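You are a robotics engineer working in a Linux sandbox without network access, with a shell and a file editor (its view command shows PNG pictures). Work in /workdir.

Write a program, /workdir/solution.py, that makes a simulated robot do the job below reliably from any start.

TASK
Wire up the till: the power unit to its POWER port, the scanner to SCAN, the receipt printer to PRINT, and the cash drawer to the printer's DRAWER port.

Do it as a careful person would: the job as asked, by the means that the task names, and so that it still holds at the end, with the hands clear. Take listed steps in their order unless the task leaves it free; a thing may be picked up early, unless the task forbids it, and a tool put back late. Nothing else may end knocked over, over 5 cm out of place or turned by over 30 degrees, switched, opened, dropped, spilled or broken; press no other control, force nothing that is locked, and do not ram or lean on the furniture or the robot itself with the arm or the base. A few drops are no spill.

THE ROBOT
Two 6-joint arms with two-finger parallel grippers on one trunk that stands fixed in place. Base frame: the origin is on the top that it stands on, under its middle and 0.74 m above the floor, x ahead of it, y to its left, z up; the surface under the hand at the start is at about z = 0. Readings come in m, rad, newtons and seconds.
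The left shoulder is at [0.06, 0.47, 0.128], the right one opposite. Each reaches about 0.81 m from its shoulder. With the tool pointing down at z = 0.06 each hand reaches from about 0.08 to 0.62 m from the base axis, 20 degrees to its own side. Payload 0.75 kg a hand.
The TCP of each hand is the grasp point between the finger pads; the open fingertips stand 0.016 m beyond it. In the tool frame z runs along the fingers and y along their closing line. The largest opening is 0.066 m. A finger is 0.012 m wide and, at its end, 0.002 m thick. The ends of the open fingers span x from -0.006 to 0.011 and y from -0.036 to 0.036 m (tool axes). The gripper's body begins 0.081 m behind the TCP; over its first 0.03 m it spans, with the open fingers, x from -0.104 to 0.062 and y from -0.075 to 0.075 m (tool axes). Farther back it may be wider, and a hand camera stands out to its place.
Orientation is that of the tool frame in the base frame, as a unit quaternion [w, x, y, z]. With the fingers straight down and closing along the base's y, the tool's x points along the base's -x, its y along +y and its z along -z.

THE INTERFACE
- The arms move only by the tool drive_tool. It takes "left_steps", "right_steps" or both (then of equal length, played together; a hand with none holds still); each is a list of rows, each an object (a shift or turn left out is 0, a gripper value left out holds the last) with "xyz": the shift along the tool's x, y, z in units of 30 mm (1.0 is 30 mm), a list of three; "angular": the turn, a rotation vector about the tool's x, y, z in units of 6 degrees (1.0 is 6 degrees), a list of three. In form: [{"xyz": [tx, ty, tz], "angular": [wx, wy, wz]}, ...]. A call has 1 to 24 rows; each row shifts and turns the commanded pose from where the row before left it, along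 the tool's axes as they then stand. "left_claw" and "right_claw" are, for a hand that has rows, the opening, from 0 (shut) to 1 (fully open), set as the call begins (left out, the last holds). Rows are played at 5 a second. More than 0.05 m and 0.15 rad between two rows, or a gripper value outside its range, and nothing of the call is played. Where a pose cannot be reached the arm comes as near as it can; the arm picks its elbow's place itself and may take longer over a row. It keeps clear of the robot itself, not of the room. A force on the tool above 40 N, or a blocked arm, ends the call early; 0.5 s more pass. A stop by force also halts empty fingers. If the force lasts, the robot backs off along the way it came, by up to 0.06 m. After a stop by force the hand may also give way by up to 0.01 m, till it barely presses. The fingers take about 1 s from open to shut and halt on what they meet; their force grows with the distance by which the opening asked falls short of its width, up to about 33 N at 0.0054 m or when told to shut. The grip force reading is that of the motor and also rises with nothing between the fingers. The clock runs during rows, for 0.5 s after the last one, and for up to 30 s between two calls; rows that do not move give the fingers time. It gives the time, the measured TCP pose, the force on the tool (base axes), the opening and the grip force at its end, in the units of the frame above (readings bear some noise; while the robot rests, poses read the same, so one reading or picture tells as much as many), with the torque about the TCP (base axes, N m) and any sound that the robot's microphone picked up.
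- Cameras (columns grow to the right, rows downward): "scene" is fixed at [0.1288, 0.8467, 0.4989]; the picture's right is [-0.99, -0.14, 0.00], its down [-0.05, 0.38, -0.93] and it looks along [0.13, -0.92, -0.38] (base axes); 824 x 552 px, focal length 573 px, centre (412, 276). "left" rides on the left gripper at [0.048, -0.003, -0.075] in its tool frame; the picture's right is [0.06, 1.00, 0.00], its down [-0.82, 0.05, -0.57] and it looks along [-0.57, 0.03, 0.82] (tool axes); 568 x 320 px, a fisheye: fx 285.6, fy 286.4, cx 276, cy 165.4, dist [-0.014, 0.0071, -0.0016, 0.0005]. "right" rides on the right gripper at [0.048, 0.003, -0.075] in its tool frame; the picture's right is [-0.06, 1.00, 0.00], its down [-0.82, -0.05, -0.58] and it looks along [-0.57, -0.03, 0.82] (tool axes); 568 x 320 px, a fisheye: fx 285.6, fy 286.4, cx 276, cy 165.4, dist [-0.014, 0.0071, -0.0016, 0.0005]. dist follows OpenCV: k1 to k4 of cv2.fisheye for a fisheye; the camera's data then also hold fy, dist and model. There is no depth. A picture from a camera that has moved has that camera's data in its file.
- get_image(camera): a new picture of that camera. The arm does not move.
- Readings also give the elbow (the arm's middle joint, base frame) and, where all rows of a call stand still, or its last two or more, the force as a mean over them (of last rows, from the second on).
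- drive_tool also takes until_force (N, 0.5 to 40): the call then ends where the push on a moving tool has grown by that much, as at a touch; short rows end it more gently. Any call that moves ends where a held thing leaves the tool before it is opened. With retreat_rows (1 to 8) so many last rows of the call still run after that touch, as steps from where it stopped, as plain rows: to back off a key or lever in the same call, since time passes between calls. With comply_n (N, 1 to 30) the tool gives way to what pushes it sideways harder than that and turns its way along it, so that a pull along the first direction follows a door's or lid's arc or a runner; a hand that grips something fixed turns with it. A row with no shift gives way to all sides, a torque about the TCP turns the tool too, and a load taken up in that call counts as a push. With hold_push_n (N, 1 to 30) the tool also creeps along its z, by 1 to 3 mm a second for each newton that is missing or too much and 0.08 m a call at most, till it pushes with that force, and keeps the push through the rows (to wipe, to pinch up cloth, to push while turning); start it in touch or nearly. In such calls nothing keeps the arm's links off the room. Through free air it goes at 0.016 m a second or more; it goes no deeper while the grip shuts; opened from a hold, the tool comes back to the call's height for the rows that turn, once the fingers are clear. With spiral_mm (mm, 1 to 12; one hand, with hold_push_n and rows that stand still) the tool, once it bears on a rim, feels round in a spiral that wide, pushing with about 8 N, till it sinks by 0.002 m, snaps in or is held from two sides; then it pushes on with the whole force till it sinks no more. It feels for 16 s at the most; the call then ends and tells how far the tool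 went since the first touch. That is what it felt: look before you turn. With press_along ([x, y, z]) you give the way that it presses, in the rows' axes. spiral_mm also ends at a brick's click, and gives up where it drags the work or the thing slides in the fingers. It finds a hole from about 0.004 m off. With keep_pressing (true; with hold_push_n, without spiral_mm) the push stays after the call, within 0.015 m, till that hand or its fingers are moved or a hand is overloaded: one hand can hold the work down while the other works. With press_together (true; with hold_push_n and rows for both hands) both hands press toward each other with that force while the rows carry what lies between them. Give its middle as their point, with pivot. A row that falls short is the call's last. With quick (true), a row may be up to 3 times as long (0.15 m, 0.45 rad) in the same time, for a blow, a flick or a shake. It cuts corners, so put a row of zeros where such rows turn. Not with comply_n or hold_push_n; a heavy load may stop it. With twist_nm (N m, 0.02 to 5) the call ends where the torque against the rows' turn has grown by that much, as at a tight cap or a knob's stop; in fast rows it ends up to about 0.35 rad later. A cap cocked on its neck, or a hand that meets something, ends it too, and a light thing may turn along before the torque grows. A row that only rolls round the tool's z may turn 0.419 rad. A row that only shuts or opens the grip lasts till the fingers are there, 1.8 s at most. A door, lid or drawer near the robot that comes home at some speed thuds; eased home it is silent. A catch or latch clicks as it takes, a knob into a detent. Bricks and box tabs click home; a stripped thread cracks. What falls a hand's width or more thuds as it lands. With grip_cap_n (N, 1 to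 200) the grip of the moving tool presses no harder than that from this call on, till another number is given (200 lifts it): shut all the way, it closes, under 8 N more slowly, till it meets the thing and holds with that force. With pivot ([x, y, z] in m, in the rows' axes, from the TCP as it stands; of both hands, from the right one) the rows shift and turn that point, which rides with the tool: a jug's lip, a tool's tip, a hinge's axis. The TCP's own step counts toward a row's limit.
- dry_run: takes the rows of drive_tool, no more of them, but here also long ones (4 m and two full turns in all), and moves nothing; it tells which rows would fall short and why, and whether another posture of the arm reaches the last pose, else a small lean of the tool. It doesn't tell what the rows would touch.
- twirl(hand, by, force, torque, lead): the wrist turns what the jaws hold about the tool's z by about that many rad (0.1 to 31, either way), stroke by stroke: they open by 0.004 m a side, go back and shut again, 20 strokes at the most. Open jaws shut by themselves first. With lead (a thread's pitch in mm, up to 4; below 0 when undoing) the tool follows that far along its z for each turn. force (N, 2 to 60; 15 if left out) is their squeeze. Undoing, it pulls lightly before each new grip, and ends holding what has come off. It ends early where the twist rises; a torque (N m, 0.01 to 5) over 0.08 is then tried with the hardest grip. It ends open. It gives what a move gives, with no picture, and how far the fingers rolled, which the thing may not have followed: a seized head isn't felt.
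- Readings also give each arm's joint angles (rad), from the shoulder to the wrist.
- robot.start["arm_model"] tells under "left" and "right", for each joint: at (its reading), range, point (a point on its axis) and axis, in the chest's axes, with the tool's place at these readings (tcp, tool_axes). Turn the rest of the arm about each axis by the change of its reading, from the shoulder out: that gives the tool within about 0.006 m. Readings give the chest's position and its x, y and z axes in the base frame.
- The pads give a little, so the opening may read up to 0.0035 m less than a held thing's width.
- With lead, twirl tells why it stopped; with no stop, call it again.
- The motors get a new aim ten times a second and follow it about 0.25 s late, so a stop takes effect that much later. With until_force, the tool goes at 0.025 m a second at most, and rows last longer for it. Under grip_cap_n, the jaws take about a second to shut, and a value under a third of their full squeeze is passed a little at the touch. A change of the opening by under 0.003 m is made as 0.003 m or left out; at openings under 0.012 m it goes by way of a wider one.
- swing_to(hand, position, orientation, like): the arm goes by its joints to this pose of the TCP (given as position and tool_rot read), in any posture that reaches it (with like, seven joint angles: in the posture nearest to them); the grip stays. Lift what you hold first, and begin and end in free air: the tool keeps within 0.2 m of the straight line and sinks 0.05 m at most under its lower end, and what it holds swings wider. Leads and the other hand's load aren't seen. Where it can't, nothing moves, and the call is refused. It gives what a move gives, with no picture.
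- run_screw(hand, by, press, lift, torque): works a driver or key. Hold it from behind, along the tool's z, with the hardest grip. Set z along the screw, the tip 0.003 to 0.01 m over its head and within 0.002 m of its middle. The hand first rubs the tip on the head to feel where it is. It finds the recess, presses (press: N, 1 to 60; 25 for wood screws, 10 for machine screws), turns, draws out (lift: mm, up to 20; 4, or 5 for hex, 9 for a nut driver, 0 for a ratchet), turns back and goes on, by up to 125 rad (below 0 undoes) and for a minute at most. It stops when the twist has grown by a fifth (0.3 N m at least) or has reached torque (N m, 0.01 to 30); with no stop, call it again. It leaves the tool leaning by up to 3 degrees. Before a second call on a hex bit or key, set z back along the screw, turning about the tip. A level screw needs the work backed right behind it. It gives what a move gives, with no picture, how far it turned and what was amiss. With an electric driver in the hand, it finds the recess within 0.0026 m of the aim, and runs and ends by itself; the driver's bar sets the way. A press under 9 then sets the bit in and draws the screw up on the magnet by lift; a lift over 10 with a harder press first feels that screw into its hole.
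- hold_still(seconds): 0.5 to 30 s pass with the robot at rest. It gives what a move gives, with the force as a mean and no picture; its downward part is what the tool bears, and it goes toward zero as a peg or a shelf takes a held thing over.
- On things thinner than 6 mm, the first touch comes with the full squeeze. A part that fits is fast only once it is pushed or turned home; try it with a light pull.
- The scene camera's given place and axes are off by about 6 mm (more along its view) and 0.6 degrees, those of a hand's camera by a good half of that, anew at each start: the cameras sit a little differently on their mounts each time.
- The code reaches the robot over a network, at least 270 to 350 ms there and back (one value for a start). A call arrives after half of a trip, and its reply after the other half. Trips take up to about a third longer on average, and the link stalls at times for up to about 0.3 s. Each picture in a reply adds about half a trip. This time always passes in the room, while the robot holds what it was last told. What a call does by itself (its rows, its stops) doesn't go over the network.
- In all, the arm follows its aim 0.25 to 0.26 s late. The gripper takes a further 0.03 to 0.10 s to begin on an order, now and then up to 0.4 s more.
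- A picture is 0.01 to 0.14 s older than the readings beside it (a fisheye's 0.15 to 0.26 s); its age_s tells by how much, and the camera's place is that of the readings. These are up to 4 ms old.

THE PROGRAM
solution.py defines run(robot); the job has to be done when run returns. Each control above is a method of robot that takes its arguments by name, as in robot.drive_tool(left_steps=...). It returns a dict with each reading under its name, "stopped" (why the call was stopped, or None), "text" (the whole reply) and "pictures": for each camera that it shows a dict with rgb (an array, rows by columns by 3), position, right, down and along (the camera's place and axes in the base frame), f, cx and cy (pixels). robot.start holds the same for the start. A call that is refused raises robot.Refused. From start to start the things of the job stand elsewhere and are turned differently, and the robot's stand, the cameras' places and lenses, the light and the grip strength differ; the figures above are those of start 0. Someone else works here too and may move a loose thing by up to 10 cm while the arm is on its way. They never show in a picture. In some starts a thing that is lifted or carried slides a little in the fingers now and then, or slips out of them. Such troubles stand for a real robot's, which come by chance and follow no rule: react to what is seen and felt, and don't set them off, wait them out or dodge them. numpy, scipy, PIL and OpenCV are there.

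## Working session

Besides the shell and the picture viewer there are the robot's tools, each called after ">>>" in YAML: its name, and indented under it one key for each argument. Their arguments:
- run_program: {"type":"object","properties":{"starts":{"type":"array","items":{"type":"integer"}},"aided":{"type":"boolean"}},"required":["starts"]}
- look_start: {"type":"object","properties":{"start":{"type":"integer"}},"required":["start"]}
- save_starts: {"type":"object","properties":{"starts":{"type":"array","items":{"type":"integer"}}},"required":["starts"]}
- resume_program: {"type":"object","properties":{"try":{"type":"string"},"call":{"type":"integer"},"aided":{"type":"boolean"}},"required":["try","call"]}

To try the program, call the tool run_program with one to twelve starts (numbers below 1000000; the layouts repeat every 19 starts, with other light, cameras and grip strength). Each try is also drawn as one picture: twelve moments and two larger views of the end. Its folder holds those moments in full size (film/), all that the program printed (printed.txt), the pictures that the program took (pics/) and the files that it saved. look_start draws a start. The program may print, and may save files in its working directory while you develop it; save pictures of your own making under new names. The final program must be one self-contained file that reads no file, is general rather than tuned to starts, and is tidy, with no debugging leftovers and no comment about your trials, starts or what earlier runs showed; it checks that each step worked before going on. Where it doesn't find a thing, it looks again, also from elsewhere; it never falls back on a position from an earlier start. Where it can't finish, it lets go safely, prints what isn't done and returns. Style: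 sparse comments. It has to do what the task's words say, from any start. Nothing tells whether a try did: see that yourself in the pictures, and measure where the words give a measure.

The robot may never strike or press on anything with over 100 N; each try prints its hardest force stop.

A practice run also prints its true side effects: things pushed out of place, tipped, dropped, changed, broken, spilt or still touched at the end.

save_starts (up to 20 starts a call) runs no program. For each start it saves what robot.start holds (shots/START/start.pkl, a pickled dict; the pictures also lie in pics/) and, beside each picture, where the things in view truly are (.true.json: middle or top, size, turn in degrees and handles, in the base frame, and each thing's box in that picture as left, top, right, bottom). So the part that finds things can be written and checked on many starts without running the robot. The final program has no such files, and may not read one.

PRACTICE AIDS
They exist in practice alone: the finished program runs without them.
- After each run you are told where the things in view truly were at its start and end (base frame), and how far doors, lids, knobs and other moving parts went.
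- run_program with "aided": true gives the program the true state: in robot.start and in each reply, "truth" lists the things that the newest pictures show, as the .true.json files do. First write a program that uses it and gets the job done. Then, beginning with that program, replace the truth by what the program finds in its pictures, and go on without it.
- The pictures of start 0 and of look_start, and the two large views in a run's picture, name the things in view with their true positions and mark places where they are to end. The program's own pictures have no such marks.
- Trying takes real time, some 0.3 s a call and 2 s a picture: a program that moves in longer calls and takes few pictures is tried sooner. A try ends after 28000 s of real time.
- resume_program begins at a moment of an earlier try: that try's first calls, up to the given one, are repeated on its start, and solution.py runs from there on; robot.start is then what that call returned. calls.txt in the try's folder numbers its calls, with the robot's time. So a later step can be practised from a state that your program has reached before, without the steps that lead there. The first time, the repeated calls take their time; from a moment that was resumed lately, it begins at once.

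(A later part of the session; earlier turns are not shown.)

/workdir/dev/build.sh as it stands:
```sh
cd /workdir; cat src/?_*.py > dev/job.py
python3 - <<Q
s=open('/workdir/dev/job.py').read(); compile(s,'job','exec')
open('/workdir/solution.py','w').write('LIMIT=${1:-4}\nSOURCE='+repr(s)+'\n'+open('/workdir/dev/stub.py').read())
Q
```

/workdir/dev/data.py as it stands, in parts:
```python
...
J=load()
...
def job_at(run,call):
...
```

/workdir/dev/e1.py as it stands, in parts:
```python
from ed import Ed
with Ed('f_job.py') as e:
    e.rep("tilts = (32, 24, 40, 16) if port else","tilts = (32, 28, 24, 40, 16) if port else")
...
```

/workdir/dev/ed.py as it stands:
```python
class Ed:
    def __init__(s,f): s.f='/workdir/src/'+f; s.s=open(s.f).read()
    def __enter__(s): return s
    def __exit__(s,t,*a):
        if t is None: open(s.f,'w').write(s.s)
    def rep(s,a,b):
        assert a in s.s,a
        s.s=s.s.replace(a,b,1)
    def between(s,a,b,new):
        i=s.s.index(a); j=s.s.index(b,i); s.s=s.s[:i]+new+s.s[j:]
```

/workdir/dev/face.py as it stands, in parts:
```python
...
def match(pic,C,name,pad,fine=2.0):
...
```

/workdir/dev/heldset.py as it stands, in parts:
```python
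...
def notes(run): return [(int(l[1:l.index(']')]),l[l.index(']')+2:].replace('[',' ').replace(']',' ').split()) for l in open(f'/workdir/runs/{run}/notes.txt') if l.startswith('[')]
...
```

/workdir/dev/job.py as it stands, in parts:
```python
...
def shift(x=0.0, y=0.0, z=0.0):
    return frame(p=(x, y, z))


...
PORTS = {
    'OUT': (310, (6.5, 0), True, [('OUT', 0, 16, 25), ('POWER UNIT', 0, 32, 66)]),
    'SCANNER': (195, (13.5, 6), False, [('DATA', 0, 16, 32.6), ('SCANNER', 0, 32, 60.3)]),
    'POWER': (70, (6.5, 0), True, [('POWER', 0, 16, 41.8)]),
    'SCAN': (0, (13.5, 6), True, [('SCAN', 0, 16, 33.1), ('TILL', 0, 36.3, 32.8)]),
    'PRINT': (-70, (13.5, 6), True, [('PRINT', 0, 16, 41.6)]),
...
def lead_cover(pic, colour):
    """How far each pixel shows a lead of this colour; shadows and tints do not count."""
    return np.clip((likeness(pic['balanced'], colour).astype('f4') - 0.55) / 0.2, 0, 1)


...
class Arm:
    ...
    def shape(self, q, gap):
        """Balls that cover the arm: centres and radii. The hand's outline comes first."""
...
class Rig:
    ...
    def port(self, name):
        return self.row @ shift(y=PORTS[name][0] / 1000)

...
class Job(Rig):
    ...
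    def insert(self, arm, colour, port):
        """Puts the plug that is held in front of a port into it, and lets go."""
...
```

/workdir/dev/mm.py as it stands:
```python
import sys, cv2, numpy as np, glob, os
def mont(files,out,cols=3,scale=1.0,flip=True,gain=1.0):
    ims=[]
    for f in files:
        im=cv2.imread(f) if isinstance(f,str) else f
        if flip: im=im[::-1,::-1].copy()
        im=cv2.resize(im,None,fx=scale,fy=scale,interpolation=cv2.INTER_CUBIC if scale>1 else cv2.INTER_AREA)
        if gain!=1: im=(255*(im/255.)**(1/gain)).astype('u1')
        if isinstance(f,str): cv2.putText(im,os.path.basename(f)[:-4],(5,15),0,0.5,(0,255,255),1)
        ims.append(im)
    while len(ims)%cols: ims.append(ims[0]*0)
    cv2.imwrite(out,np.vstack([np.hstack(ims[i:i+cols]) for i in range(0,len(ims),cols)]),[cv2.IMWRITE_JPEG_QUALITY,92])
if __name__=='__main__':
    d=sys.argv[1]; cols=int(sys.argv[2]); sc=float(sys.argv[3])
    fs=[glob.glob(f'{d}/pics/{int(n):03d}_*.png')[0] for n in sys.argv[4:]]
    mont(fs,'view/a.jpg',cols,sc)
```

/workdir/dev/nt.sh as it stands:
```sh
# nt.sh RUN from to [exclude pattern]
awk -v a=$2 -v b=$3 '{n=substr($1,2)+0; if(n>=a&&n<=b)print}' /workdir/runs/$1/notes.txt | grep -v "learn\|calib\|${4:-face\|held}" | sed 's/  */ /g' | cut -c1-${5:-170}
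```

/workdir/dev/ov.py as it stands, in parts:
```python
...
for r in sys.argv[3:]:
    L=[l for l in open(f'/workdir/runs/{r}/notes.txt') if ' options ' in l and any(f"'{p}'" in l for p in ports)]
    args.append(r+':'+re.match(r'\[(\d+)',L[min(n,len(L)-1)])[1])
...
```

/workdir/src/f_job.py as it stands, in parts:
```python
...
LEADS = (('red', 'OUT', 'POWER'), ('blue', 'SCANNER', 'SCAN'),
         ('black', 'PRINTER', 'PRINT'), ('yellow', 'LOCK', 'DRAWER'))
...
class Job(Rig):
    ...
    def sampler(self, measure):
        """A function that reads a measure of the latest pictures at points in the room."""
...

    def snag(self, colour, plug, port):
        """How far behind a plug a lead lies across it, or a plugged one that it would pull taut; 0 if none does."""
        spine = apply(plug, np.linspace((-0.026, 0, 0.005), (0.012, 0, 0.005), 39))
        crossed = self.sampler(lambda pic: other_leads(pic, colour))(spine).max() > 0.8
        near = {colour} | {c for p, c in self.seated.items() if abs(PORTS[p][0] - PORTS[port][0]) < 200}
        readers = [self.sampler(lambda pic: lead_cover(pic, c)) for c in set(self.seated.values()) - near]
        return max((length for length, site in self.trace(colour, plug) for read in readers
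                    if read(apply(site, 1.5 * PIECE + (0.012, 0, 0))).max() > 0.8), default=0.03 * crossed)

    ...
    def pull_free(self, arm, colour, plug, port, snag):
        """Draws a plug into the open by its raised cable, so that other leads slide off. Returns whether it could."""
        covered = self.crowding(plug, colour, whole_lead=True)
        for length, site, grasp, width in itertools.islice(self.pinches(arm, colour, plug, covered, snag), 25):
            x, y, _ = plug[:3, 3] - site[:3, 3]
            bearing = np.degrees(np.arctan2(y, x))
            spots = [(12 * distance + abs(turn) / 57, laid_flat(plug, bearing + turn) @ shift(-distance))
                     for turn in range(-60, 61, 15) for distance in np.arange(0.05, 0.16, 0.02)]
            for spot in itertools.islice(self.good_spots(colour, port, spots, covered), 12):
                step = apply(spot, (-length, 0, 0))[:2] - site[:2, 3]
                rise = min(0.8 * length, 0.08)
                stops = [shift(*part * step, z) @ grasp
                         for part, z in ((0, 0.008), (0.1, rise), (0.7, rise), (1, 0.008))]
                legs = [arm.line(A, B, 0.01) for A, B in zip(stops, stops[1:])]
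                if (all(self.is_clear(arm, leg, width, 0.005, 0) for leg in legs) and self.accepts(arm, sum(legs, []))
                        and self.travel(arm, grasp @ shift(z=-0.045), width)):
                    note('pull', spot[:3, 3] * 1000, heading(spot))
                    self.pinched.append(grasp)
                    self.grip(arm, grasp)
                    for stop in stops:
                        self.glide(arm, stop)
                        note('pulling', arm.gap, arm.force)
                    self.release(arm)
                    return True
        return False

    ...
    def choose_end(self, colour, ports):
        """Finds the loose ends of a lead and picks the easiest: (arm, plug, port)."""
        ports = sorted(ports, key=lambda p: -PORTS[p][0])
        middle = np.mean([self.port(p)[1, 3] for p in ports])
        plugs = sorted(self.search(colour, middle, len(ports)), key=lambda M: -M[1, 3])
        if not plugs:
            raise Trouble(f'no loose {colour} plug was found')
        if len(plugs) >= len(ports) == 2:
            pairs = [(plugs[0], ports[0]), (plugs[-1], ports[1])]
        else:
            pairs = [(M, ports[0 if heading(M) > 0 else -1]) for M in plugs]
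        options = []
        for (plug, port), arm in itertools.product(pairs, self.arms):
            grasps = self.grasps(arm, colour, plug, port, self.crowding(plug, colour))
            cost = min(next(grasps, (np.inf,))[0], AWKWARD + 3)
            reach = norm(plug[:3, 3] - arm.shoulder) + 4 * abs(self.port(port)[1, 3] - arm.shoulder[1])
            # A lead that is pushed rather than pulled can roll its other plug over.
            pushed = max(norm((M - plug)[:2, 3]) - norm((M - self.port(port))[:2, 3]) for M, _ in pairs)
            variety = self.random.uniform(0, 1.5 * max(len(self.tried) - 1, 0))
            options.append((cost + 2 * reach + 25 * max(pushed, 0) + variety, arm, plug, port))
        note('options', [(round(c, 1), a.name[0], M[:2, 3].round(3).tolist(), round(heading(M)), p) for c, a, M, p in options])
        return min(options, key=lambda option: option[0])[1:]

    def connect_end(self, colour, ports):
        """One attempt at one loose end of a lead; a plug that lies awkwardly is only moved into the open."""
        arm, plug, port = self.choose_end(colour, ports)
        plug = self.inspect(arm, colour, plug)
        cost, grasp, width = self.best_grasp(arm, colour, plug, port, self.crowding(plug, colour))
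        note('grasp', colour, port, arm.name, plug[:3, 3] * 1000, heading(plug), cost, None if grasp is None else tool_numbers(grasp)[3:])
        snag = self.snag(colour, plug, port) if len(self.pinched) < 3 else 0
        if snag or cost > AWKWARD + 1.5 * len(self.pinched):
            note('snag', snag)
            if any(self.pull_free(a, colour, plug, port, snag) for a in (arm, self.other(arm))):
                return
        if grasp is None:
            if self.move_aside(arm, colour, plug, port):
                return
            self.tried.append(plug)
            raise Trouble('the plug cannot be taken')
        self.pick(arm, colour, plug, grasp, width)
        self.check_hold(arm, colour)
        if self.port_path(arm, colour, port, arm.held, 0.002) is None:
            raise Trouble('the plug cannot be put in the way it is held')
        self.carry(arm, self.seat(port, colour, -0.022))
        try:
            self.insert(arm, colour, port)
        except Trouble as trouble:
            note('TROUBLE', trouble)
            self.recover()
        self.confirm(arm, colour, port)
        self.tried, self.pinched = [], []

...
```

View /workdir/view/a.jpg

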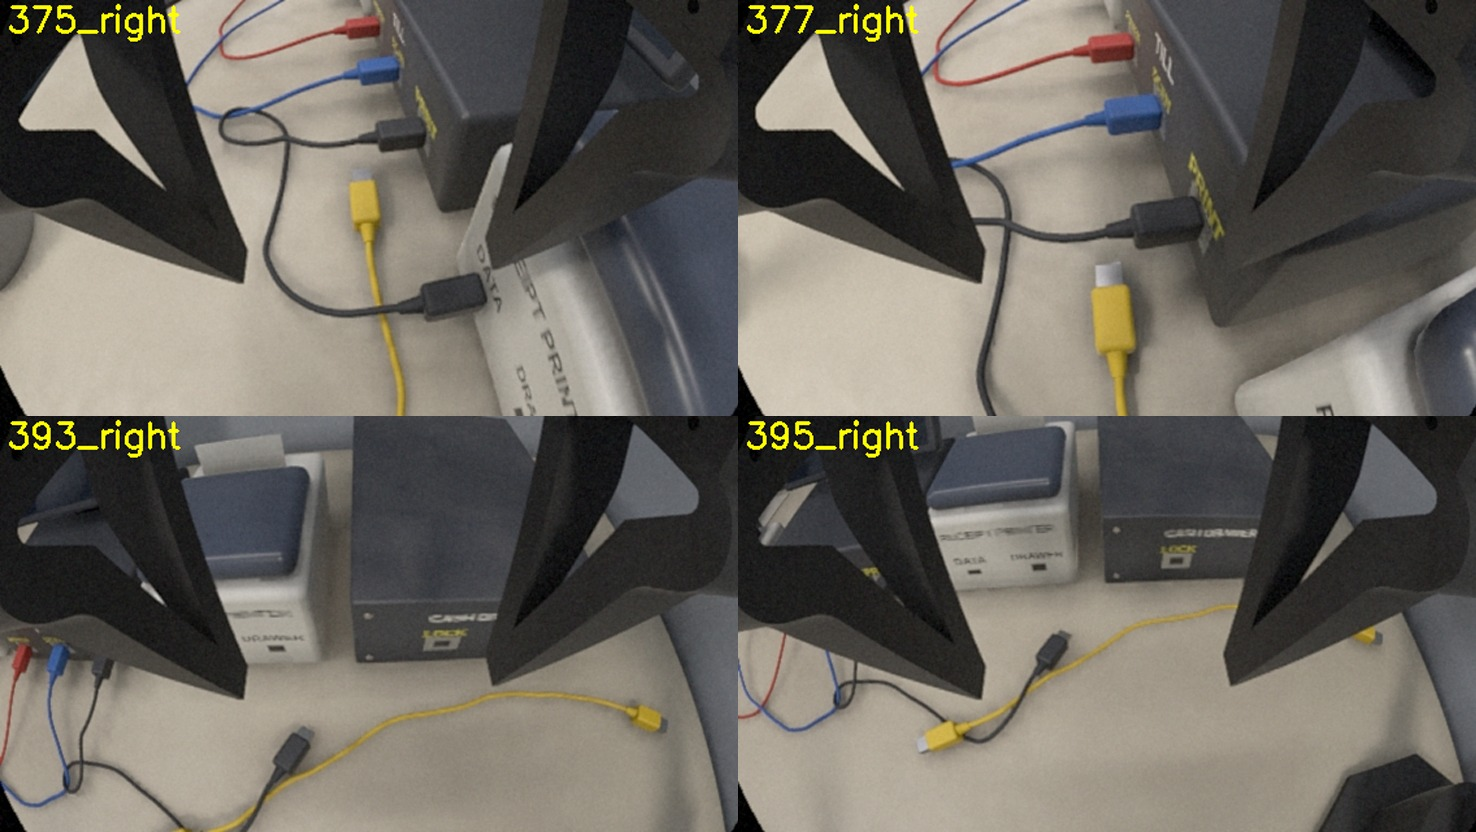

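```bash
cd /workdir/dev; cat > e2.py <<'E'
from ed import Ed
with Ed('f_job.py') as e:
    e.rep('''    def snag(self, colour, plug, port):
        """How far behind a plug a lead lies across it, or a plugged one that it would pull taut; 0 if none does."""
''','''    def loops_round(self, colour, plug):
        """The plugged leads between whose ports a plug lies, except those that its own lead has to cross."""
        spans = {c: sorted(self.port(p)[1, 3] for p in ports) for c, *ports in LEADS}
        return {c for c, (low, high) in spans.items() if c != colour and c in self.seated.values()
                and low - 0.04 < plug[1, 3] < high and not any(low < y < high for y in spans[colour])}

    def snag(self, colour, plug):
        """How far behind a plug a lead lies across it, or a plugged one that it would hook; 0 if none does."""
''')
    e.rep('''        near = {colour} | {c for p, c in self.seated.items() if abs(PORTS[p][0] - PORTS[port][0]) < 200}
        readers = [self.sampler(lambda pic: lead_cover(pic, c)) for c in set(self.seated.values()) - near]
''','''        readers = [self.sampler(lambda pic: lead_cover(pic, c)) for c in self.loops_round(colour, plug)]
''')
    e.rep("snag = self.snag(colour, plug, port) if","snag = self.snag(colour, plug) if")
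    e.rep("for distance in np.arange(0.05, 0.16, 0.02)]","for distance in max(0.05, snag + 0.02) + 0.02 * np.arange(6)]")
    e.rep('''            # A lead that is pushed rather than pulled can roll its other plug over.
            pushed = max(norm((M - plug)[:2, 3]) - norm((M - self.port(port))[:2, 3]) for M, _ in pairs)
''','''            # A lead that is pushed rather than pulled can roll its other plug over, or shove it deeper into a loop.
            other = max((M for M, _ in pairs), key=lambda M: norm((M - plug)[:2, 3]))
            pushed = max(norm((other - plug)[:2, 3]) - norm((other - self.port(port))[:2, 3]), 0)
            deeper = self.loops_round(colour, other) & self.loops_round(colour, other @ shift(pushed / 2))
''')
    e.rep("cost + 2 * reach + 25 * max(pushed, 0) + variety","cost + 2 * reach + (75 if deeper else 25) * pushed + variety")
E
PYTHONPATH=. python3 e2.py; sh build.sh 25; cat > t_s.py <<'E'
from data import *
import numpy as np,re,time
np.set_printoptions(suppress=True,precision=1,linewidth=200)
import sys
for run in sys.argv[1:]:
  out=run+' '
  for l in open(f'/workdir/runs/{run}/notes.txt'):
    m=re.match(r'\[(\d+)\] grasp (black|yellow|blue) (\w+) (\w+) \[(.*?)\] (\S+) (\S+) (.*)',l)
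    if not m: continue
    job,L=job_at(run,int(m[1])); arm=getattr(job,m[4]); p=np.array(m[5].split(),float)/1000
    plug=min(job.pictures[-1]['plugs'][m[2]] or [None],key=lambda M:0 if M is None else J.norm(M[:3,3]-p))
    if plug is None: continue
    lp=job.loops_round(m[2],plug); s=job.snag(m[2],plug)
    if lp or s: out+=f'| {m[1]} {m[3]} {(p[:2]*100).round()} {"".join(c[2] for c in lp)} s={s*100:.0f} '
  print(out,flush=True)
E
ls -d ../runs/03[23]_* | xargs -n1 basename | grep -v 155 | xargs -P 8 -n 3 python3 t_s.py
```

```text
032_start103 | 182 PRINT [18. 11.] du s=0 | 298 DRAWER [28.  6.] u s=0 
033_start127 | 188 PRINT [23.  6.] u s=0 | 299 DRAWER [27. 10.] u s=0 
032_start118 | 227 PRINT [16. 20.] du s=0 | 349 DRAWER [27.  3.] u s=0 
032_start109 | 195 PRINT [14. 20.] ud s=0 | 318 DRAWER [25.  5.] u s=0 
033_start130 | 230 PRINT [14. 21.] du s=0 | 302 DRAWER [28.  8.] u s=0 
033_start212 | 481 PRINT [ 7. 11.] du s=0 | 631 DRAWER [16. 10.] u s=3 | 650 DRAWER [15.  5.] u s=0 
032_start121 | 201 PRINT [19. 11.] u s=0 | 307 DRAWER [28.  3.]  s=3 | 322 DRAWER [28.  4.] u s=3 | 341 DRAWER [29.  4.] u s=3 | 360 DRAWER [28. -2.] a s=12 
032_start105 | 290 PRINT [ 5. 19.] du s=0 | 360 DRAWER [27.  8.] u s=0 
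032_start119 | 228 PRINT [18. 20.] du s=0 | 313 DRAWER [14.  5.] u s=0 
032_start111 | 287 PRINT [14. 21.] ud s=0 | 359 DRAWER [28.  7.] u s=0 
033_start123 | 229 PRINT [21. 15.] ud s=10 | 251 PRINT [21. 11.] ud s=15 | 273 PRINT [21. 11.] ud s=16 | 294 PRINT [21. 11.] ud s=16 | 315 PRINT [25.  4.] u s=4 | 406 DRAWER [19.  1.]  s=3 | 466 DRAWER [20. -2.] a s=13 
033_start128 | 314 PRINT [14. 20.] ud s=0 | 484 DRAWER [25.  5.] u s=0 
033_start174 | 288 PRINT [ 7. 11.] u s=0 | 437 DRAWER [16.  8.] u s=3 | 456 DRAWER [15. -2.] a s=12 
033_start231 | 324 PRINT [ 7. 11.] du s=0 | 482 DRAWER [16. 10.] u s=3 | 501 DRAWER [15.  5.] u s=0 
032_start125 | 226 PRINT [19. 24.] du s=15 | 301 DRAWER [28.  7.] u s=7 | 320 DRAWER [29. -1.] a s=0 
032_start108 | 259 PRINT [19. 11.] du s=0 | 281 PRINT [17. 16.] du s=9 | 352 DRAWER [25. 10.] u s=0 | 370 DRAWER [25.  9.] u s=0 
033_start124 | 250 PRINT [ 5. 19.] ud s=0 | 320 DRAWER [27.  8.] u s=0 
032_start114 | 185 PRINT [15.  7.] u s=0 | 331 DRAWER [31. -6.] a s=10 
032_start120 | 241 PRINT [15. 21.] du s=0 | 331 DRAWER [25.  2.]  s=3 | 349 DRAWER [25.  2.]  s=3 | 368 DRAWER [25.  4.] u s=0 | 386 DRAWER [25. -3.] a s=11 
033_start122 | 187 PRINT [18. 11.] du s=0 | 302 DRAWER [28.  6.] u s=0 
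033_start129 | 223 PRINT [24. 15.] ud s=11 | 244 PRINT [19. 21.] ud s=16 | 316 DRAWER [25.  4.] u s=3 | 337 DRAWER [20.  0.] a s=0 
033_start193 | 524 DRAWER [16. 10.] u s=3 | 543 DRAWER [15.  5.] u s=0 
033_start126 | 261 PRINT [16. 20.] ud s=0 | 398 DRAWER [33.  5.] u s=0 | 416 DRAWER [30. -2.] a s=14 
```

>>> run_program:
  starts: [146,159,144,161,148,151,154,153,170,180,165,167]

```text
start 146: the program ran to its end; ended at 918 s after 499 calls; force stops 0; side effects: none; picture: runs/035_start146/film.png
truly, at the start (base frame, m): red lead middle [0.326, 0.162, 0.004]; red plug middle [0.35, 0.386, 0.008], turned -8.0 degrees; red plug middle [0.3, -0.061, 0.011], turned 171.0 degrees; yellow lead middle [0.264, -0.127, 0.004]; yellow plug middle [0.304, 0.095, 0.008], turned -15.0 degrees; yellow plug middle [0.252, -0.352, 0.008], turned -179.0 degrees; blue lead middle [0.283, 0.094, 0.003]; blue plug middle [0.257, 0.316, 0.008], turned 7.0 degrees; blue plug middle [0.313, -0.128, 0.008], turned -174.0 degrees; black lead middle [0.269, -0.159, 0.004]; black plug middle [0.245, 0.064, 0.008], turned 6.0 degrees; black plug middle [0.301, -0.38, 0.008], turned -173.0 degrees
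truly, at the end (base frame, m): red lead middle [0.264, 0.253, 0.014]; red plug middle [0.367, 0.385, 0.032], turned -90.0 degrees; red plug middle [0.367, 0.145, 0.032], turned -90.0 degrees; yellow lead middle [0.25, -0.237, 0.015]; yellow plug middle [0.369, -0.168, 0.032], turned -90.0 degrees; yellow plug middle [0.369, -0.3, 0.032], turned -90.0 degrees; blue lead middle [0.259, 0.165, 0.011]; blue plug middle [0.367, 0.27, 0.032], turned -90.0 degrees; blue plug middle [0.367, 0.075, 0.033], turned -89.0 degrees; black lead middle [0.251, -0.053, 0.015]; black plug middle [0.366, 0.005, 0.032], turned -91.0 degrees; black plug middle [0.367, -0.102, 0.032], turned -90.0 degrees
[84] TROUBLE the fingers do not hold the plug alone and squarely
[130] TROUBLE the fingers do not hold the plug alone and squarely
[158] TROUBLE the fingers do not hold the plug alone and squarely
[403] TROUBLE the fingers do not hold the plug alone and squarely
All four leads are plugged in.
cpu 74 real 1202

start 159: the program ran to its end; ended at 675 s after 382 calls; force stops 0; side effects: none; picture: runs/035_start159/film.png
truly, at the start (base frame, m): red lead middle [0.302, 0.125, 0.003]; red plug middle [0.305, 0.349, 0.008], turned -1.0 degrees; red plug middle [0.308, -0.098, 0.008], turned -174.0 degrees; yellow lead middle [0.294, -0.231, 0.003]; yellow plug middle [0.273, -0.006, 0.008], turned 3.0 degrees; yellow plug middle [0.316, -0.456, 0.008], turned -175.0 degrees; blue lead middle [0.245, 0.057, 0.003]; blue plug middle [0.245, 0.28, 0.008], turned 0.0 degrees; blue plug middle [0.246, -0.168, 0.008], turned -180.0 degrees; black lead middle [0.196, -0.119, 0.003]; black plug middle [0.19, 0.105, 0.008], turned 2.0 degrees; black plug middle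 [0.202, -0.343, 0.008], turned -178.0 degrees
truly, at the end (base frame, m): red lead middle [0.263, 0.261, 0.014]; red plug middle [0.367, 0.385, 0.032], turned -90.0 degrees; red plug middle [0.367, 0.145, 0.032], turned -90.0 degrees; yellow lead middle [0.257, -0.243, 0.01]; yellow plug middle [0.369, -0.168, 0.032], turned -90.0 degrees; yellow plug middle [0.369, -0.3, 0.032], turned -89.0 degrees; blue lead middle [0.255, 0.17, 0.015]; blue plug middle [0.367, 0.27, 0.032], turned -90.0 degrees; blue plug middle [0.367, 0.075, 0.032], turned -90.0 degrees; black lead middle [0.268, -0.089, 0.016]; black plug middle [0.367, 0.005, 0.032], turned -90.0 degrees; black plug middle [0.367, -0.102, 0.032], turned -89.0 degrees
All four leads are plugged in.
cpu 44 real 854

start 144: the program ran to its end; ended at 770 s after 429 calls; force stops 0; side effects: none; picture: runs/035_start144/film.png
truly, at the start (base frame, m): red lead middle [0.331, 0.162, 0.003]; red plug middle [0.341, 0.386, 0.008], turned -3.0 degrees; red plug middle [0.32, -0.062, 0.008], turned 177.0 degrees; yellow lead middle [0.284, -0.113, 0.003]; yellow plug middle [0.288, 0.109, 0.008], turned 7.0 degrees; yellow plug middle [0.289, -0.333, 0.008], turned -166.0 degrees; blue lead middle [0.224, 0.097, 0.003]; blue plug middle [0.288, 0.312, 0.008], turned -16.0 degrees; blue plug middle [0.161, -0.117, 0.008], turned 163.0 degrees; black lead middle [0.271, 0.009, 0.005]; black plug middle [0.216, 0.226, 0.008], turned 20.0 degrees; black plug middle [0.302, -0.212, 0.008], turned -177.0 degrees
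truly, at the end (base frame, m): red lead middle [0.264, 0.258, 0.014]; red plug middle [0.367, 0.385, 0.032], turned -90.0 degrees; red plug middle [0.367, 0.145, 0.032], turned -90.0 degrees; yellow lead middle [0.252, -0.227, 0.014]; yellow plug middle [0.369, -0.168, 0.032], turned -91.0 degrees; yellow plug middle [0.369, -0.3, 0.032], turned -90.0 degrees; blue lead middle [0.277, 0.127, 0.015]; blue plug middle [0.366, 0.268, 0.031], turned -85.0 degrees; blue plug middle [0.367, 0.074, 0.032], turned -87.0 degrees; black lead middle [0.271, -0.065, 0.015]; black plug middle [0.367, 0.005, 0.032], turned -91.0 degrees; black plug middle [0.367, -0.102, 0.032], turned -89.0 degrees
[82] TROUBLE the fingers did not get down
All four leads are plugged in.
cpu 50 real 1161

start 161: the program ran to its end; ended at 863 s after 495 calls; force stops 0; side effects: none; picture: runs/035_start161/film.png
truly, at the start (base frame, m): red lead middle [0.244, 0.197, 0.003]; red plug middle [0.206, 0.418, 0.008], turned 10.0 degrees; red plug middle [0.282, -0.024, 0.008], turned -170.0 degrees; yellow lead middle [0.235, -0.209, 0.003]; yellow plug middle [0.187, 0.011, 0.008], turned 18.0 degrees; yellow plug middle [0.258, -0.434, 0.008], turned -178.0 degrees; blue lead middle [0.242, 0.012, 0.003]; blue plug middle [0.218, 0.235, 0.008], turned 5.0 degrees; blue plug middle [0.267, -0.211, 0.008], turned -173.0 degrees; black lead middle [0.241, -0.117, 0.003]; black plug middle [0.21, 0.105, 0.008], turned 8.0 degrees; black plug middle [0.273, -0.338, 0.008], turned -170.0 degrees
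truly, at the end (base frame, m): red lead middle [0.213, 0.271, 0.013]; red plug middle [0.317, 0.385, 0.032], turned -91.0 degrees; red plug middle [0.317, 0.145, 0.032], turned -90.0 degrees; yellow lead middle [0.201, -0.243, 0.015]; yellow plug middle [0.319, -0.168, 0.032], turned -90.0 degrees; yellow plug middle [0.319, -0.3, 0.032], turned -90.0 degrees; blue lead middle [0.208, 0.16, 0.015]; blue plug middle [0.317, 0.27, 0.032], turned -90.0 degrees; blue plug middle [0.317, 0.075, 0.032], turned -89.0 degrees; black lead middle [0.201, -0.053, 0.014]; black plug middle [0.317, 0.005, 0.032], turned -90.0 degrees; black plug middle [0.317, -0.102, 0.032], turned -89.0 degrees; display leaflet middle [0.562, 0.65, 0.133], turned -90.0 degrees
[102] TROUBLE the fingers did not get down
[136] TROUBLE the fingers did not get down
[337] TROUBLE the fingers do not hold the plug alone and squarely
All four leads are plugged in.
cpu 69 real 1081

start 148: the program ran to its end; ended at 716 s after 391 calls; force stops 0; side effects: none; picture: runs/035_start148/film.png
truly, at the start (base frame, m): red lead middle [0.329, 0.056, 0.003]; red plug middle [0.308, 0.279, 0.008], turned 5.0 degrees; red plug middle [0.349, -0.167, 0.008], turned -175.0 degrees; yellow lead middle [0.291, -0.181, 0.003]; yellow plug middle [0.26, 0.043, 0.008], turned 9.0 degrees; yellow plug middle [0.322, -0.405, 0.008], turned -172.0 degrees; blue lead middle [0.249, 0.041, 0.003]; blue plug middle [0.27, 0.263, 0.008], turned -5.0 degrees; blue plug middle [0.232, -0.183, 0.008], turned 175.0 degrees; black lead middle [0.292, -0.069, 0.003]; black plug middle [0.241, 0.148, 0.008], turned 21.0 degrees; black plug middle [0.324, -0.291, 0.008], turned -172.0 degrees
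truly, at the end (base frame, m): red lead middle [0.262, 0.26, 0.015]; red plug middle [0.366, 0.385, 0.032], turned -90.0 degrees; red plug middle [0.367, 0.145, 0.032], turned -90.0 degrees; yellow lead middle [0.251, -0.242, 0.017]; yellow plug middle [0.369, -0.168, 0.032], turned -90.0 degrees; yellow plug middle [0.369, -0.3, 0.032], turned -90.0 degrees; blue lead middle [0.259, 0.156, 0.015]; blue plug middle [0.367, 0.27, 0.032], turned -90.0 degrees; blue plug middle [0.367, 0.075, 0.032], turned -89.0 degrees; black lead middle [0.251, -0.052, 0.016]; black plug middle [0.367, 0.006, 0.032], turned -91.0 degrees; black plug middle [0.366, -0.102, 0.033], turned -90.0 degrees; front fence middle [0.338, 0.594, 0.029], turned 0.0 degrees; lane divider middle [0.368, 0.642, 0.038], turned -90.0 degrees; fittings block middle [0.338, 0.642, 0.01], turned -90.0 degrees
[191] TROUBLE the fingers did not get down
All four leads are plugged in.
cpu 55 real 933

start 151: the program ran to its end; ended at 868 s after 484 calls; force stops 1, the hardest at 44 N; side effects: none; picture: runs/035_start151/film.png
truly, at the start (base frame, m): red lead middle [0.306, 0.09, 0.004]; red plug middle [0.287, 0.311, 0.008], turned -6.0 degrees; red plug middle [0.354, -0.129, 0.008], turned -176.0 degrees; yellow lead middle [0.361, -0.259, 0.003]; yellow plug middle [0.358, -0.033, 0.008], turned 1.0 degrees; yellow plug middle [0.364, -0.485, 0.008], turned -179.0 degrees; blue lead middle [0.324, 0.097, 0.003]; blue plug middle [0.347, 0.317, 0.008], turned 0.0 degrees; blue plug middle [0.31, -0.124, 0.008], turned -171.0 degrees; black lead middle [0.321, -0.13, 0.004]; black plug middle [0.346, 0.093, 0.008], turned -6.0 degrees; black plug middle [0.295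, -0.353, 0.008], turned 172.0 degrees
truly, at the end (base frame, m): red lead middle [0.263, 0.256, 0.015]; red plug middle [0.367, 0.385, 0.032], turned -90.0 degrees; red plug middle [0.367, 0.145, 0.032], turned -90.0 degrees; yellow lead middle [0.252, -0.229, 0.016]; yellow plug middle [0.369, -0.168, 0.032], turned -90.0 degrees; yellow plug middle [0.369, -0.3, 0.032], turned -90.0 degrees; blue lead middle [0.256, 0.162, 0.015]; blue plug middle [0.367, 0.27, 0.032], turned -89.0 degrees; blue plug middle [0.366, 0.074, 0.033], turned -87.0 degrees; black lead middle [0.262, -0.082, 0.015]; black plug middle [0.367, 0.005, 0.032], turned -90.0 degrees; black plug middle [0.367, -0.102, 0.032], turned -89.0 degrees
[78] TROUBLE the fingers did not get down
[156] TROUBLE the fingers do not hold the plug alone and squarely
[367] TROUBLE stopped in row 1 (right hand): the force on the tool passed its limit at 44 
All four leads are plugged in.
cpu 65 real 1096

start 154: the program ran to its end; ended at 631 s after 368 calls; force stops 0; side effects: none; picture: runs/035_start154/film.png
truly, at the start (base frame, m): red lead middle [0.335, 0.221, 0.003]; red plug middle [0.347, 0.445, 0.008], turned -3.0 degrees; red plug middle [0.324, -0.002, 0.008], turned 177.0 degrees; yellow lead middle [0.252, -0.061, 0.003]; yellow plug middle [0.276, 0.164, 0.008], turned -4.0 degrees; yellow plug middle [0.23, -0.286, 0.008], turned 175.0 degrees; blue lead middle [0.221, 0.105, 0.003]; blue plug middle [0.215, 0.328, 0.008], turned 2.0 degrees; blue plug middle [0.226, -0.119, 0.008], turned -180.0 degrees; black lead middle [0.3, -0.129, 0.004]; black plug middle [0.229, 0.081, 0.009], turned 30.0 degrees; black plug middle [0.341, -0.348, 0.008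], turned -169.0 degrees
truly, at the end (base frame, m): red lead middle [0.264, 0.272, 0.013]; red plug middle [0.366, 0.385, 0.032], turned -90.0 degrees; red plug middle [0.367, 0.145, 0.032], turned -90.0 degrees; yellow lead middle [0.251, -0.241, 0.014]; yellow plug middle [0.369, -0.168, 0.032], turned -90.0 degrees; yellow plug middle [0.369, -0.3, 0.032], turned -90.0 degrees; blue lead middle [0.255, 0.17, 0.015]; blue plug middle [0.367, 0.27, 0.032], turned -90.0 degrees; blue plug middle [0.367, 0.075, 0.032], turned -90.0 degrees; black lead middle [0.251, -0.053, 0.014]; black plug middle [0.367, 0.005, 0.032], turned -90.0 degrees; black plug middle [0.367, -0.102, 0.032], turned -89.0 degrees
All four leads are plugged in.
cpu 43 real 827

start 153: the program ran to its end; ended at 829 s after 459 calls; force stops 0; side effects: none; picture: runs/035_start153/film.png
truly, at the start (base frame, m): red lead middle [0.331, 0.063, 0.003]; red plug middle [0.344, 0.287, 0.008], turned -3.0 degrees; red plug middle [0.318, -0.161, 0.008], turned 177.0 degrees; yellow lead middle [0.322, -0.25, 0.003]; yellow plug middle [0.339, -0.025, 0.008], turned -4.0 degrees; yellow plug middle [0.304, -0.475, 0.008], turned 176.0 degrees; blue lead middle [0.202, 0.151, 0.003]; blue plug middle [0.259, 0.368, 0.008], turned -15.0 degrees; blue plug middle [0.145, -0.066, 0.008], turned 165.0 degrees; black lead middle [0.204, -0.109, 0.003]; black plug middle [0.171, 0.113, 0.008], turned 10.0 degrees; black plug middle [0.236, -0.331, 0.008], turned -172.0 degrees
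truly, at the end (base frame, m): red lead middle [0.264, 0.258, 0.013]; red plug middle [0.367, 0.385, 0.031], turned -89.0 degrees; red plug middle [0.367, 0.145, 0.032], turned -90.0 degrees; yellow lead middle [0.251, -0.247, 0.016]; yellow plug middle [0.369, -0.168, 0.032], turned -90.0 degrees; yellow plug middle [0.369, -0.301, 0.032], turned -88.0 degrees; blue lead middle [0.27, 0.145, 0.02]; blue plug middle [0.367, 0.27, 0.032], turned -90.0 degrees; blue plug middle [0.367, 0.075, 0.032], turned -89.0 degrees; black lead middle [0.252, -0.051, 0.014]; black plug middle [0.366, 0.006, 0.032], turned -94.0 degrees; black plug middle [0.367, -0.102, 0.032], turned -89.0 degrees; front fence middle [0.338, 0.594, 0.029], turned 0.0 degrees; price ticket middle [0.213, 0.66, 0.03], turned -90.0 degrees; price ticket middle [0.263, 0.66, 0.03], turned -90.0 degrees; lane divider middle [0.368, 0.642, 0.038], turned -90.0 degrees
All four leads are plugged in.
cpu 64 real 1105

start 170: the program ran to its end; ended at 819 s after 437 calls; force stops 0; side effects: none; picture: runs/035_start170/film.png
truly, at the start (base frame, m): red lead middle [0.307, 0.089, 0.004]; red plug middle [0.287, 0.311, 0.008], turned -6.0 degrees; red plug middle [0.354, -0.129, 0.008], turned -176.0 degrees; yellow lead middle [0.361, -0.259, 0.003]; yellow plug middle [0.358, -0.033, 0.008], turned 1.0 degrees; yellow plug middle [0.364, -0.485, 0.008], turned -179.0 degrees; blue lead middle [0.324, 0.097, 0.003]; blue plug middle [0.347, 0.317, 0.008], turned 0.0 degrees; blue plug middle [0.31, -0.124, 0.008], turned -171.0 degrees; black lead middle [0.321, -0.13, 0.004]; black plug middle [0.346, 0.093, 0.008], turned -6.0 degrees; black plug middle [0.294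, -0.353, 0.008], turned 172.0 degrees
truly, at the end (base frame, m): red lead middle [0.271, 0.244, 0.016]; red plug middle [0.367, 0.385, 0.032], turned -90.0 degrees; red plug middle [0.367, 0.144, 0.032], turned -88.0 degrees; yellow lead middle [0.251, -0.236, 0.013]; yellow plug middle [0.369, -0.168, 0.032], turned -90.0 degrees; yellow plug middle [0.369, -0.3, 0.032], turned -90.0 degrees; blue lead middle [0.255, 0.167, 0.014]; blue plug middle [0.367, 0.27, 0.032], turned -90.0 degrees; blue plug middle [0.367, 0.075, 0.032], turned -89.0 degrees; black lead middle [0.268, -0.089, 0.017]; black plug middle [0.367, 0.005, 0.032], turned -90.0 degrees; black plug middle [0.367, -0.102, 0.032], turned -89.0 degrees
All four leads are plugged in.
cpu 60 real 1094

start 180: the program ran to its end; ended at 1133 s after 620 calls; force stops 1, the hardest at 41 N; side effects: none; picture: runs/035_start180/film.png
truly, at the start (base frame, m): red lead middle [0.244, 0.197, 0.003]; red plug middle [0.206, 0.418, 0.008], turned 10.0 degrees; red plug middle [0.282, -0.024, 0.008], turned -170.0 degrees; yellow lead middle [0.235, -0.209, 0.003]; yellow plug middle [0.187, 0.011, 0.008], turned 18.0 degrees; yellow plug middle [0.259, -0.434, 0.008], turned -178.0 degrees; blue lead middle [0.242, 0.012, 0.003]; blue plug middle [0.218, 0.235, 0.008], turned 5.0 degrees; blue plug middle [0.267, -0.211, 0.008], turned -173.0 degrees; black lead middle [0.241, -0.117, 0.003]; black plug middle [0.209, 0.105, 0.008], turned 8.0 degrees; black plug middle [0.273, -0.338, 0.008], turned -170.0 degrees
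truly, at the end (base frame, m): red lead middle [0.217, 0.248, 0.015]; red plug middle [0.316, 0.385, 0.032], turned -89.0 degrees; red plug middle [0.316, 0.145, 0.032], turned -90.0 degrees; yellow lead middle [0.205, -0.212, 0.015]; yellow plug middle [0.319, -0.168, 0.032], turned -91.0 degrees; yellow plug middle [0.317, -0.299, 0.032], turned -92.0 degrees; blue lead middle [0.273, 0.188, 0.019]; blue plug middle [0.317, 0.271, 0.032], turned -91.0 degrees; blue plug middle [0.317, 0.075, 0.032], turned -90.0 degrees; black lead middle [0.201, -0.061, 0.015]; black plug middle [0.317, 0.005, 0.032], turned -90.0 degrees; black plug middle [0.317, -0.103, 0.032], turned -87.0 degrees; front fence middle [0.288, 0.594, 0.029], turned 0.0 degrees; fittings block middle [0.288, 0.642, 0.01], turned -90.0 degrees; display leaflet middle [0.561, 0.65, 0.133], turned -90.0 degrees
[136] TROUBLE stopped in row 11 (left hand): the arm was blocked; the commanded pose is no
[358] TROUBLE the fingers do not hold the plug alone and squarely
[440] TROUBLE the fingers do not hold the plug alone and squarely
[525] TROUBLE stopped in row 5 (right hand): the force on the tool passed its limit at 41 
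All four leads are plugged in.
cpu 90 real 1479

start 165: the program ran to its end; ended at 698 s after 386 calls; force stops 0; side effects: none; picture: runs/035_start165/film.png
truly, at the start (base frame, m): red lead middle [0.326, 0.162, 0.004]; red plug middle [0.35, 0.386, 0.008], turned -8.0 degrees; red plug middle [0.3, -0.061, 0.011], turned 171.0 degrees; yellow lead middle [0.264, -0.127, 0.004]; yellow plug middle [0.304, 0.095, 0.008], turned -15.0 degrees; yellow plug middle [0.252, -0.352, 0.008], turned -179.0 degrees; blue lead middle [0.283, 0.094, 0.003]; blue plug middle [0.257, 0.316, 0.008], turned 7.0 degrees; blue plug middle [0.313, -0.128, 0.008], turned -174.0 degrees; black lead middle [0.269, -0.159, 0.004]; black plug middle [0.245, 0.064, 0.008], turned 6.0 degrees; black plug middle [0.301, -0.38, 0.008], turned -173.0 degrees
truly, at the end (base frame, m): red lead middle [0.263, 0.259, 0.014]; red plug middle [0.367, 0.385, 0.032], turned -90.0 degrees; red plug middle [0.367, 0.145, 0.032], turned -90.0 degrees; yellow lead middle [0.25, -0.234, 0.015]; yellow plug middle [0.369, -0.168, 0.032], turned -90.0 degrees; yellow plug middle [0.369, -0.3, 0.032], turned -90.0 degrees; blue lead middle [0.26, 0.162, 0.011]; blue plug middle [0.367, 0.27, 0.032], turned -91.0 degrees; blue plug middle [0.367, 0.075, 0.032], turned -90.0 degrees; black lead middle [0.255, -0.07, 0.014]; black plug middle [0.367, 0.005, 0.032], turned -90.0 degrees; black plug middle [0.367, -0.102, 0.032], turned -89.0 degrees; front fence middle [0.338, 0.594, 0.029], turned 0.0 degrees; fittings block middle [0.338, 0.642, 0.01], turned -90.0 degrees
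[47] TROUBLE the fingers do not hold the plug alone and squarely
All four leads are plugged in.
cpu 53 real 929

start 167: the program ran to its end; ended at 816 s after 443 calls; force stops 0; side effects: none; picture: runs/035_start167/film.png
truly, at the start (base frame, m): red lead middle [0.329, 0.056, 0.003]; red plug middle [0.308, 0.279, 0.008], turned 5.0 degrees; red plug middle [0.349, -0.167, 0.008], turned -175.0 degrees; yellow lead middle [0.291, -0.181, 0.003]; yellow plug middle [0.26, 0.043, 0.008], turned 9.0 degrees; yellow plug middle [0.322, -0.405, 0.008], turned -172.0 degrees; blue lead middle [0.249, 0.041, 0.003]; blue plug middle [0.27, 0.263, 0.008], turned -5.0 degrees; blue plug middle [0.232, -0.183, 0.008], turned 175.0 degrees; black lead middle [0.292, -0.069, 0.003]; black plug middle [0.241, 0.148, 0.008], turned 21.0 degrees; black plug middle [0.324, -0.291, 0.008], turned -172.0 degrees
truly, at the end (base frame, m): red lead middle [0.263, 0.259, 0.014]; red plug middle [0.367, 0.385, 0.032], turned -90.0 degrees; red plug middle [0.367, 0.145, 0.032], turned -90.0 degrees; yellow lead middle [0.251, -0.244, 0.015]; yellow plug middle [0.369, -0.168, 0.032], turned -90.0 degrees; yellow plug middle [0.369, -0.3, 0.032], turned -90.0 degrees; blue lead middle [0.259, 0.157, 0.015]; blue plug middle [0.367, 0.27, 0.032], turned -90.0 degrees; blue plug middle [0.367, 0.075, 0.032], turned -90.0 degrees; black lead middle [0.251, -0.056, 0.015]; black plug middle [0.367, 0.005, 0.032], turned -90.0 degrees; black plug middle [0.366, -0.103, 0.032], turned -88.0 degrees; fittings block middle [0.338, 0.642, 0.01], turned -90.0 degrees
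All four leads are plugged in.
cpu 59 real 1055
```

```bash
cd /workdir/runs; for f in 035_*/notes.txt; do echo -n "${f%%/*}: "; awk '/ grasp /{printf "%s:%s ", $4, substr($1,2,length($1)-2)} / snag /{printf "s%s ", $3*100} / pull /{printf "PULL "} /TROUBLE/{printf "! "}' $f | cut -c1-330; echo; done | grep .; cd ../dev; sh nt.sh 035_start151 345 385 'face\|tip\|held\|press\|port \|home' 170; echo;  sh nt.sh 035_start180 110 150 'face\|tip\|held\|press\|port \|home' 170; echo; sh nt.sh 035_start180 490 545 'face\|tip\|held\|port \|home' 170
```

```text
035_start144: OUT:37 POWER:76 ! POWER:90 s0 PULL POWER:111 SCANNER:148 SCAN:186 PRINTER:224 PRINT:262 LOCK:323 DRAWER:360 s7 PULL DRAWER:379 s12 
035_start146: OUT:37 POWER:75 ! POWER:93 s0 PULL POWER:121 ! POWER:149 ! POWER:175 s0 PULL POWER:203 SCANNER:239 SCAN:275 PRINT:317 PRINTER:357 LOCK:394 ! LOCK:412 DRAWER:448 
035_start148: OUT:40 POWER:75 SCANNER:112 SCAN:149 PRINT:186 s11 PULL ! PRINT:199 s12 PULL PRINT:231 PRINTER:270 LOCK:304 DRAWER:340 
035_start151: OUT:36 POWER:71 ! POWER:86 s0 PULL POWER:106 SCANNER:146 ! SCAN:167 SCANNER:226 PRINT:262 s4 PULL PRINT:283 PRINTER:320 LOCK:359 s0 PULL ! LOCK:376 DRAWER:416 s0 PULL DRAWER:435 
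035_start153: OUT:41 POWER:80 SCANNER:121 SCAN:158 PRINT:197 s7 PULL PRINT:242 s6 PULL PRINT:262 PRINTER:297 LOCK:333 DRAWER:372 s0 PULL DRAWER:390 s10 PULL DRAWER:408 
035_start154: OUT:38 POWER:74 SCANNER:112 SCAN:150 PRINT:188 PRINTER:223 LOCK:259 DRAWER:296 s3 PULL DRAWER:317 
035_start159: OUT:36 POWER:72 s0 PULL POWER:90 SCANNER:127 SCAN:164 PRINT:204 PRINTER:242 LOCK:277 DRAWER:313 s14 PULL DRAWER:332 s14 
035_start161: OUT:58 POWER:95 ! POWER:110 s0 PULL POWER:129 ! POWER:144 SCANNER:179 SCAN:214 PRINT:252 s3 PULL PRINT:272 s3 PULL PRINT:292 PRINTER:328 ! PRINTER:346 s0 PULL PRINTER:364 LOCK:402 DRAWER:444 
035_start165: OUT:37 ! POWER:58 OUT:94 s0 PULL OUT:112 SCANNER:147 SCAN:183 PRINT:222 PRINTER:260 LOCK:298 DRAWER:335 
035_start167: OUT:42 POWER:79 SCANNER:115 SCAN:152 PRINT:188 s11 PULL PRINT:220 PRINTER:258 DRAWER:295 s3 PULL LOCK:314 DRAWER:350 s3 PULL DRAWER:371 s11 PULL DRAWER:392 
035_start170: OUT:36 POWER:74 SCANNER:112 SCAN:149 PRINT:186 s15 PULL PRINT:208 s3 PULL PRINT:231 PRINTER:268 LOCK:309 s0 PULL LOCK:332 DRAWER:370 s0 PULL DRAWER:388 s11 
035_start180: OUT:51 POWER:88 SCANNER:127 s0 PULL ! SCANNER:146 s0 PULL SCANNER:168 s0 PULL SCANNER:192 SCAN:228 PRINT:266 s3 PULL PRINT:286 PRINTER:349 ! PRINTER:367 s0 PULL PRINTER:385 LOCK:430 ! DRAWER:450 s3 PULL LOCK:472 DRAWER:514 s14 PULL ! DRAWER:533 s3 PULL DRAWER:553 
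[354] options [(18.2, 'l', [0.361, -0.031], 90, 'DRAWER'), (14.1, 'r', [0.361, -0.031], 90, 'DRAWER'), (21.2, 'l', [0.371, -0.481], -86, 'LOCK'), (10.6, 'r', [0.371, -0.4
[359] grasp yellow LOCK right [ 373. -481.1 4.3] -88.63 7.045 [-100.6 16. 8. ]
[359] snag 0
[359] pinch 2.959 0.04 [ 372. -441.1 2. ] -88.63 [-108.6 -10. 0. ]
[362] pull [ 311.5 -447.5 7.5] -28.63
[365] descent [ 1.1 -1. 3.3] [-2.4 -2.6 15.8]
[366] descent [ 1.2 -1.1 3.4] [-4.4 -5.1 24. ]
[367] TROUBLE stopped in row 1 (right hand): the force on the tool passed its limit at 44 N (the readings are from after the stop); the commanded pose is now the measured
[372] options [(18.2, 'l', [0.361, -0.03], 92, 'DRAWER'), (15.4, 'r', [0.361, -0.03], 92, 'DRAWER'), (21.1, 'l', [0.355, -0.478], -106, 'LOCK'), (9.4, 'r', [0.355, -0.478
[376] grasp yellow LOCK right [ 356.3 -477. 4.3] -107.1 2.571 [-107.1 16. 0. ]
[379] hover [ 1.1 0.4 1.9 36.8 2.8 -8.7] 1
[382] descent [-0.3 2.8 3.3] [-10.1 0.4 16.3]
[383] descent [-1.4 -0.1 -1.9] [-5.8 4. 14.6]
[384] gap 0.0159

[122] options [(6.4, 'l', [0.165, 0.229], 117, 'SCANNER'), (15.8, 'r', [0.165, 0.229], 117, 'SCANNER'), (10.9, 'l', [0.268, -0.204], -84, 'SCAN'), (11.4, 'r', [0.268, -0.
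[127] grasp blue SCANNER left [165. 229.8 5.1] 116.8 5.649 [104.8 32. 8. ]
[127] snag 0
[127] pinch 4.966 0.08 [205.5 161. 2. ] 121.8 [141.8 10. 0. ]
[129] pull [147.5 162. 7.5] 75.51
[132] descent [-0.5 -0.4 0.9] [ 0.8 -1.2 6. ]
[133] gap 0.0026
[134] pulling 0.0026 [ 0.1 -0.1 -3.5]
[135] pulling 0.0026 [ 7.2 -1. -7.7]
[136] TROUBLE stopped in row 11 (left hand): the arm was blocked; the commanded pose is now the measured one
[141] options [(10.8, 'l', [0.156, 0.174], 154, 'SCANNER'), (15.7, 'r', [0.156, 0.174], 154, 'SCANNER'), (12.5, 'l', [0.267, -0.211], -97, 'SCAN'), (12.4, 'r', [0.267, -0
[146] grasp blue SCANNER left [154.5 175.5 6.7] 153.6 inf None
[146] snag 0
[146] pinch 2.104 0.1 [241.8 128.2 2. ] 138.6 [138.6 10. 0. ]
[148] pull [155.9 125.5 7.5] 91.57

[496] press 0 [ 4. -0.1 -0.2] [-4.2 -2.4 1.3] False
[497] press 6 [ 5.5 0. -0. ] [-7.9 -3. -2.3] False
[498] press 11 [ 7.9 -0. -0.2] [-8.8 0.4 -5.7] False
[499] press 16 [ 9.5 0. -0. ] [-14.2 0. -4.3] False
[500] press 20 [12. 0.3 -0. ] [-18.8 -0.2 -6.6] False
[501] press 24 [15.3 -0.1 0. ] [-25.4 4.3 -0.9] True
[510] options [(14.7, 'l', [0.191, -0.037], 102, 'DRAWER'), (3.5, 'r', [0.191, -0.037], 102, 'DRAWER')]
[514] grasp yellow DRAWER right [190.1 -37.8 4.2] 102.9 0.7586 [102.9 32. 0. ]
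[514] snag 0.14
[514] pinch 3.2 0.16 [ 158.9 -184. 2. ] 57.87 [57.9 10. 0. ]
[516] pull [ 55.9 -124.9 7.5] 32.96
[519] descent [ 0.2 -0.9 1.1] [ 0.9 -1.5 1.6]
[520] descent [ 0. -0.8 0.7] [-1. -1.2 8. ]
[521] gap 0.0029
[522] pulling 0.0026 [-0.8 0.5 -3.3]
[523] pulling 0.0029 [ 0.9 0.5 -3.2]
[524] pulling 0.0032 [32.1 -8.3 -3.8]
[525] TROUBLE stopped in row 5 (right hand): the force on the tool passed its limit at 41 N (the readings are from after the stop); the commanded pose is now the measured
[529] options [(14.8, 'l', [0.143, -0.109], 45, 'DRAWER'), (6.3, 'r', [0.143, -0.109], 45, 'DRAWER')]
[533] grasp yellow DRAWER right [ 143.6 -109. 5.3] 44.46 6.357 [44.5 32. 0. ]
[533] snag 0.03
[533] pinch 0.8606 0.04 [ 115.1 -137. 2. ] 44.46 [44.5 10. 0. ]
[535] pull [ 108. -144. 7.5] 44.46
[538] descent [-1.1 -0.6 0.8] [-0.8 -2.6 11.2]
[539] gap 0.0023
[540] pulling 0.0023 [-0.6 0. -3.5]
[541] pulling 0.0023 [ 0.4 0.7 -2.6]
[542] pulling 0.0023 [ 0.3 3.7 -1.3]
[543] pulling 0.0023 [0.4 1.2 1.9]
```

```bash
cd /workdir/dev; cat > ends.py <<'E'
"""ends.py run...: the end views"""
import sys,glob,cv2,numpy as np; sys.path.insert(0,'/workdir/dev')
from mm import mont
ims=[]
for r in sys.argv[1:]:
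    for d in sorted(glob.glob(f'/workdir/runs/{r}')):
        f=sorted(glob.glob(d+'/film/*.png')+glob.glob(d+'/film/*.jpg'))[11]; im=cv2.imread(f); im=(255*(im/255)**.8).astype('u1'); cv2.putText(im,d.split('/')[-1],(5,30),0,1.1,(0,255,255),2); ims.append(im)
mont(ims,'/workdir/view/a.jpg',4,0.6*640/ims[0].shape[1]*1.05,flip=False)
E
ls ../runs/035_start144/film; python3 ends.py '035_*'
```

```text
00_0s.png
01_26s.png
02_73s.png
03_100s.png
04_142s.png
05_178s.png
06_252s.png
07_314s.png
08_434s.png
09_538s.png
10_705s.png
11_770s.png
```

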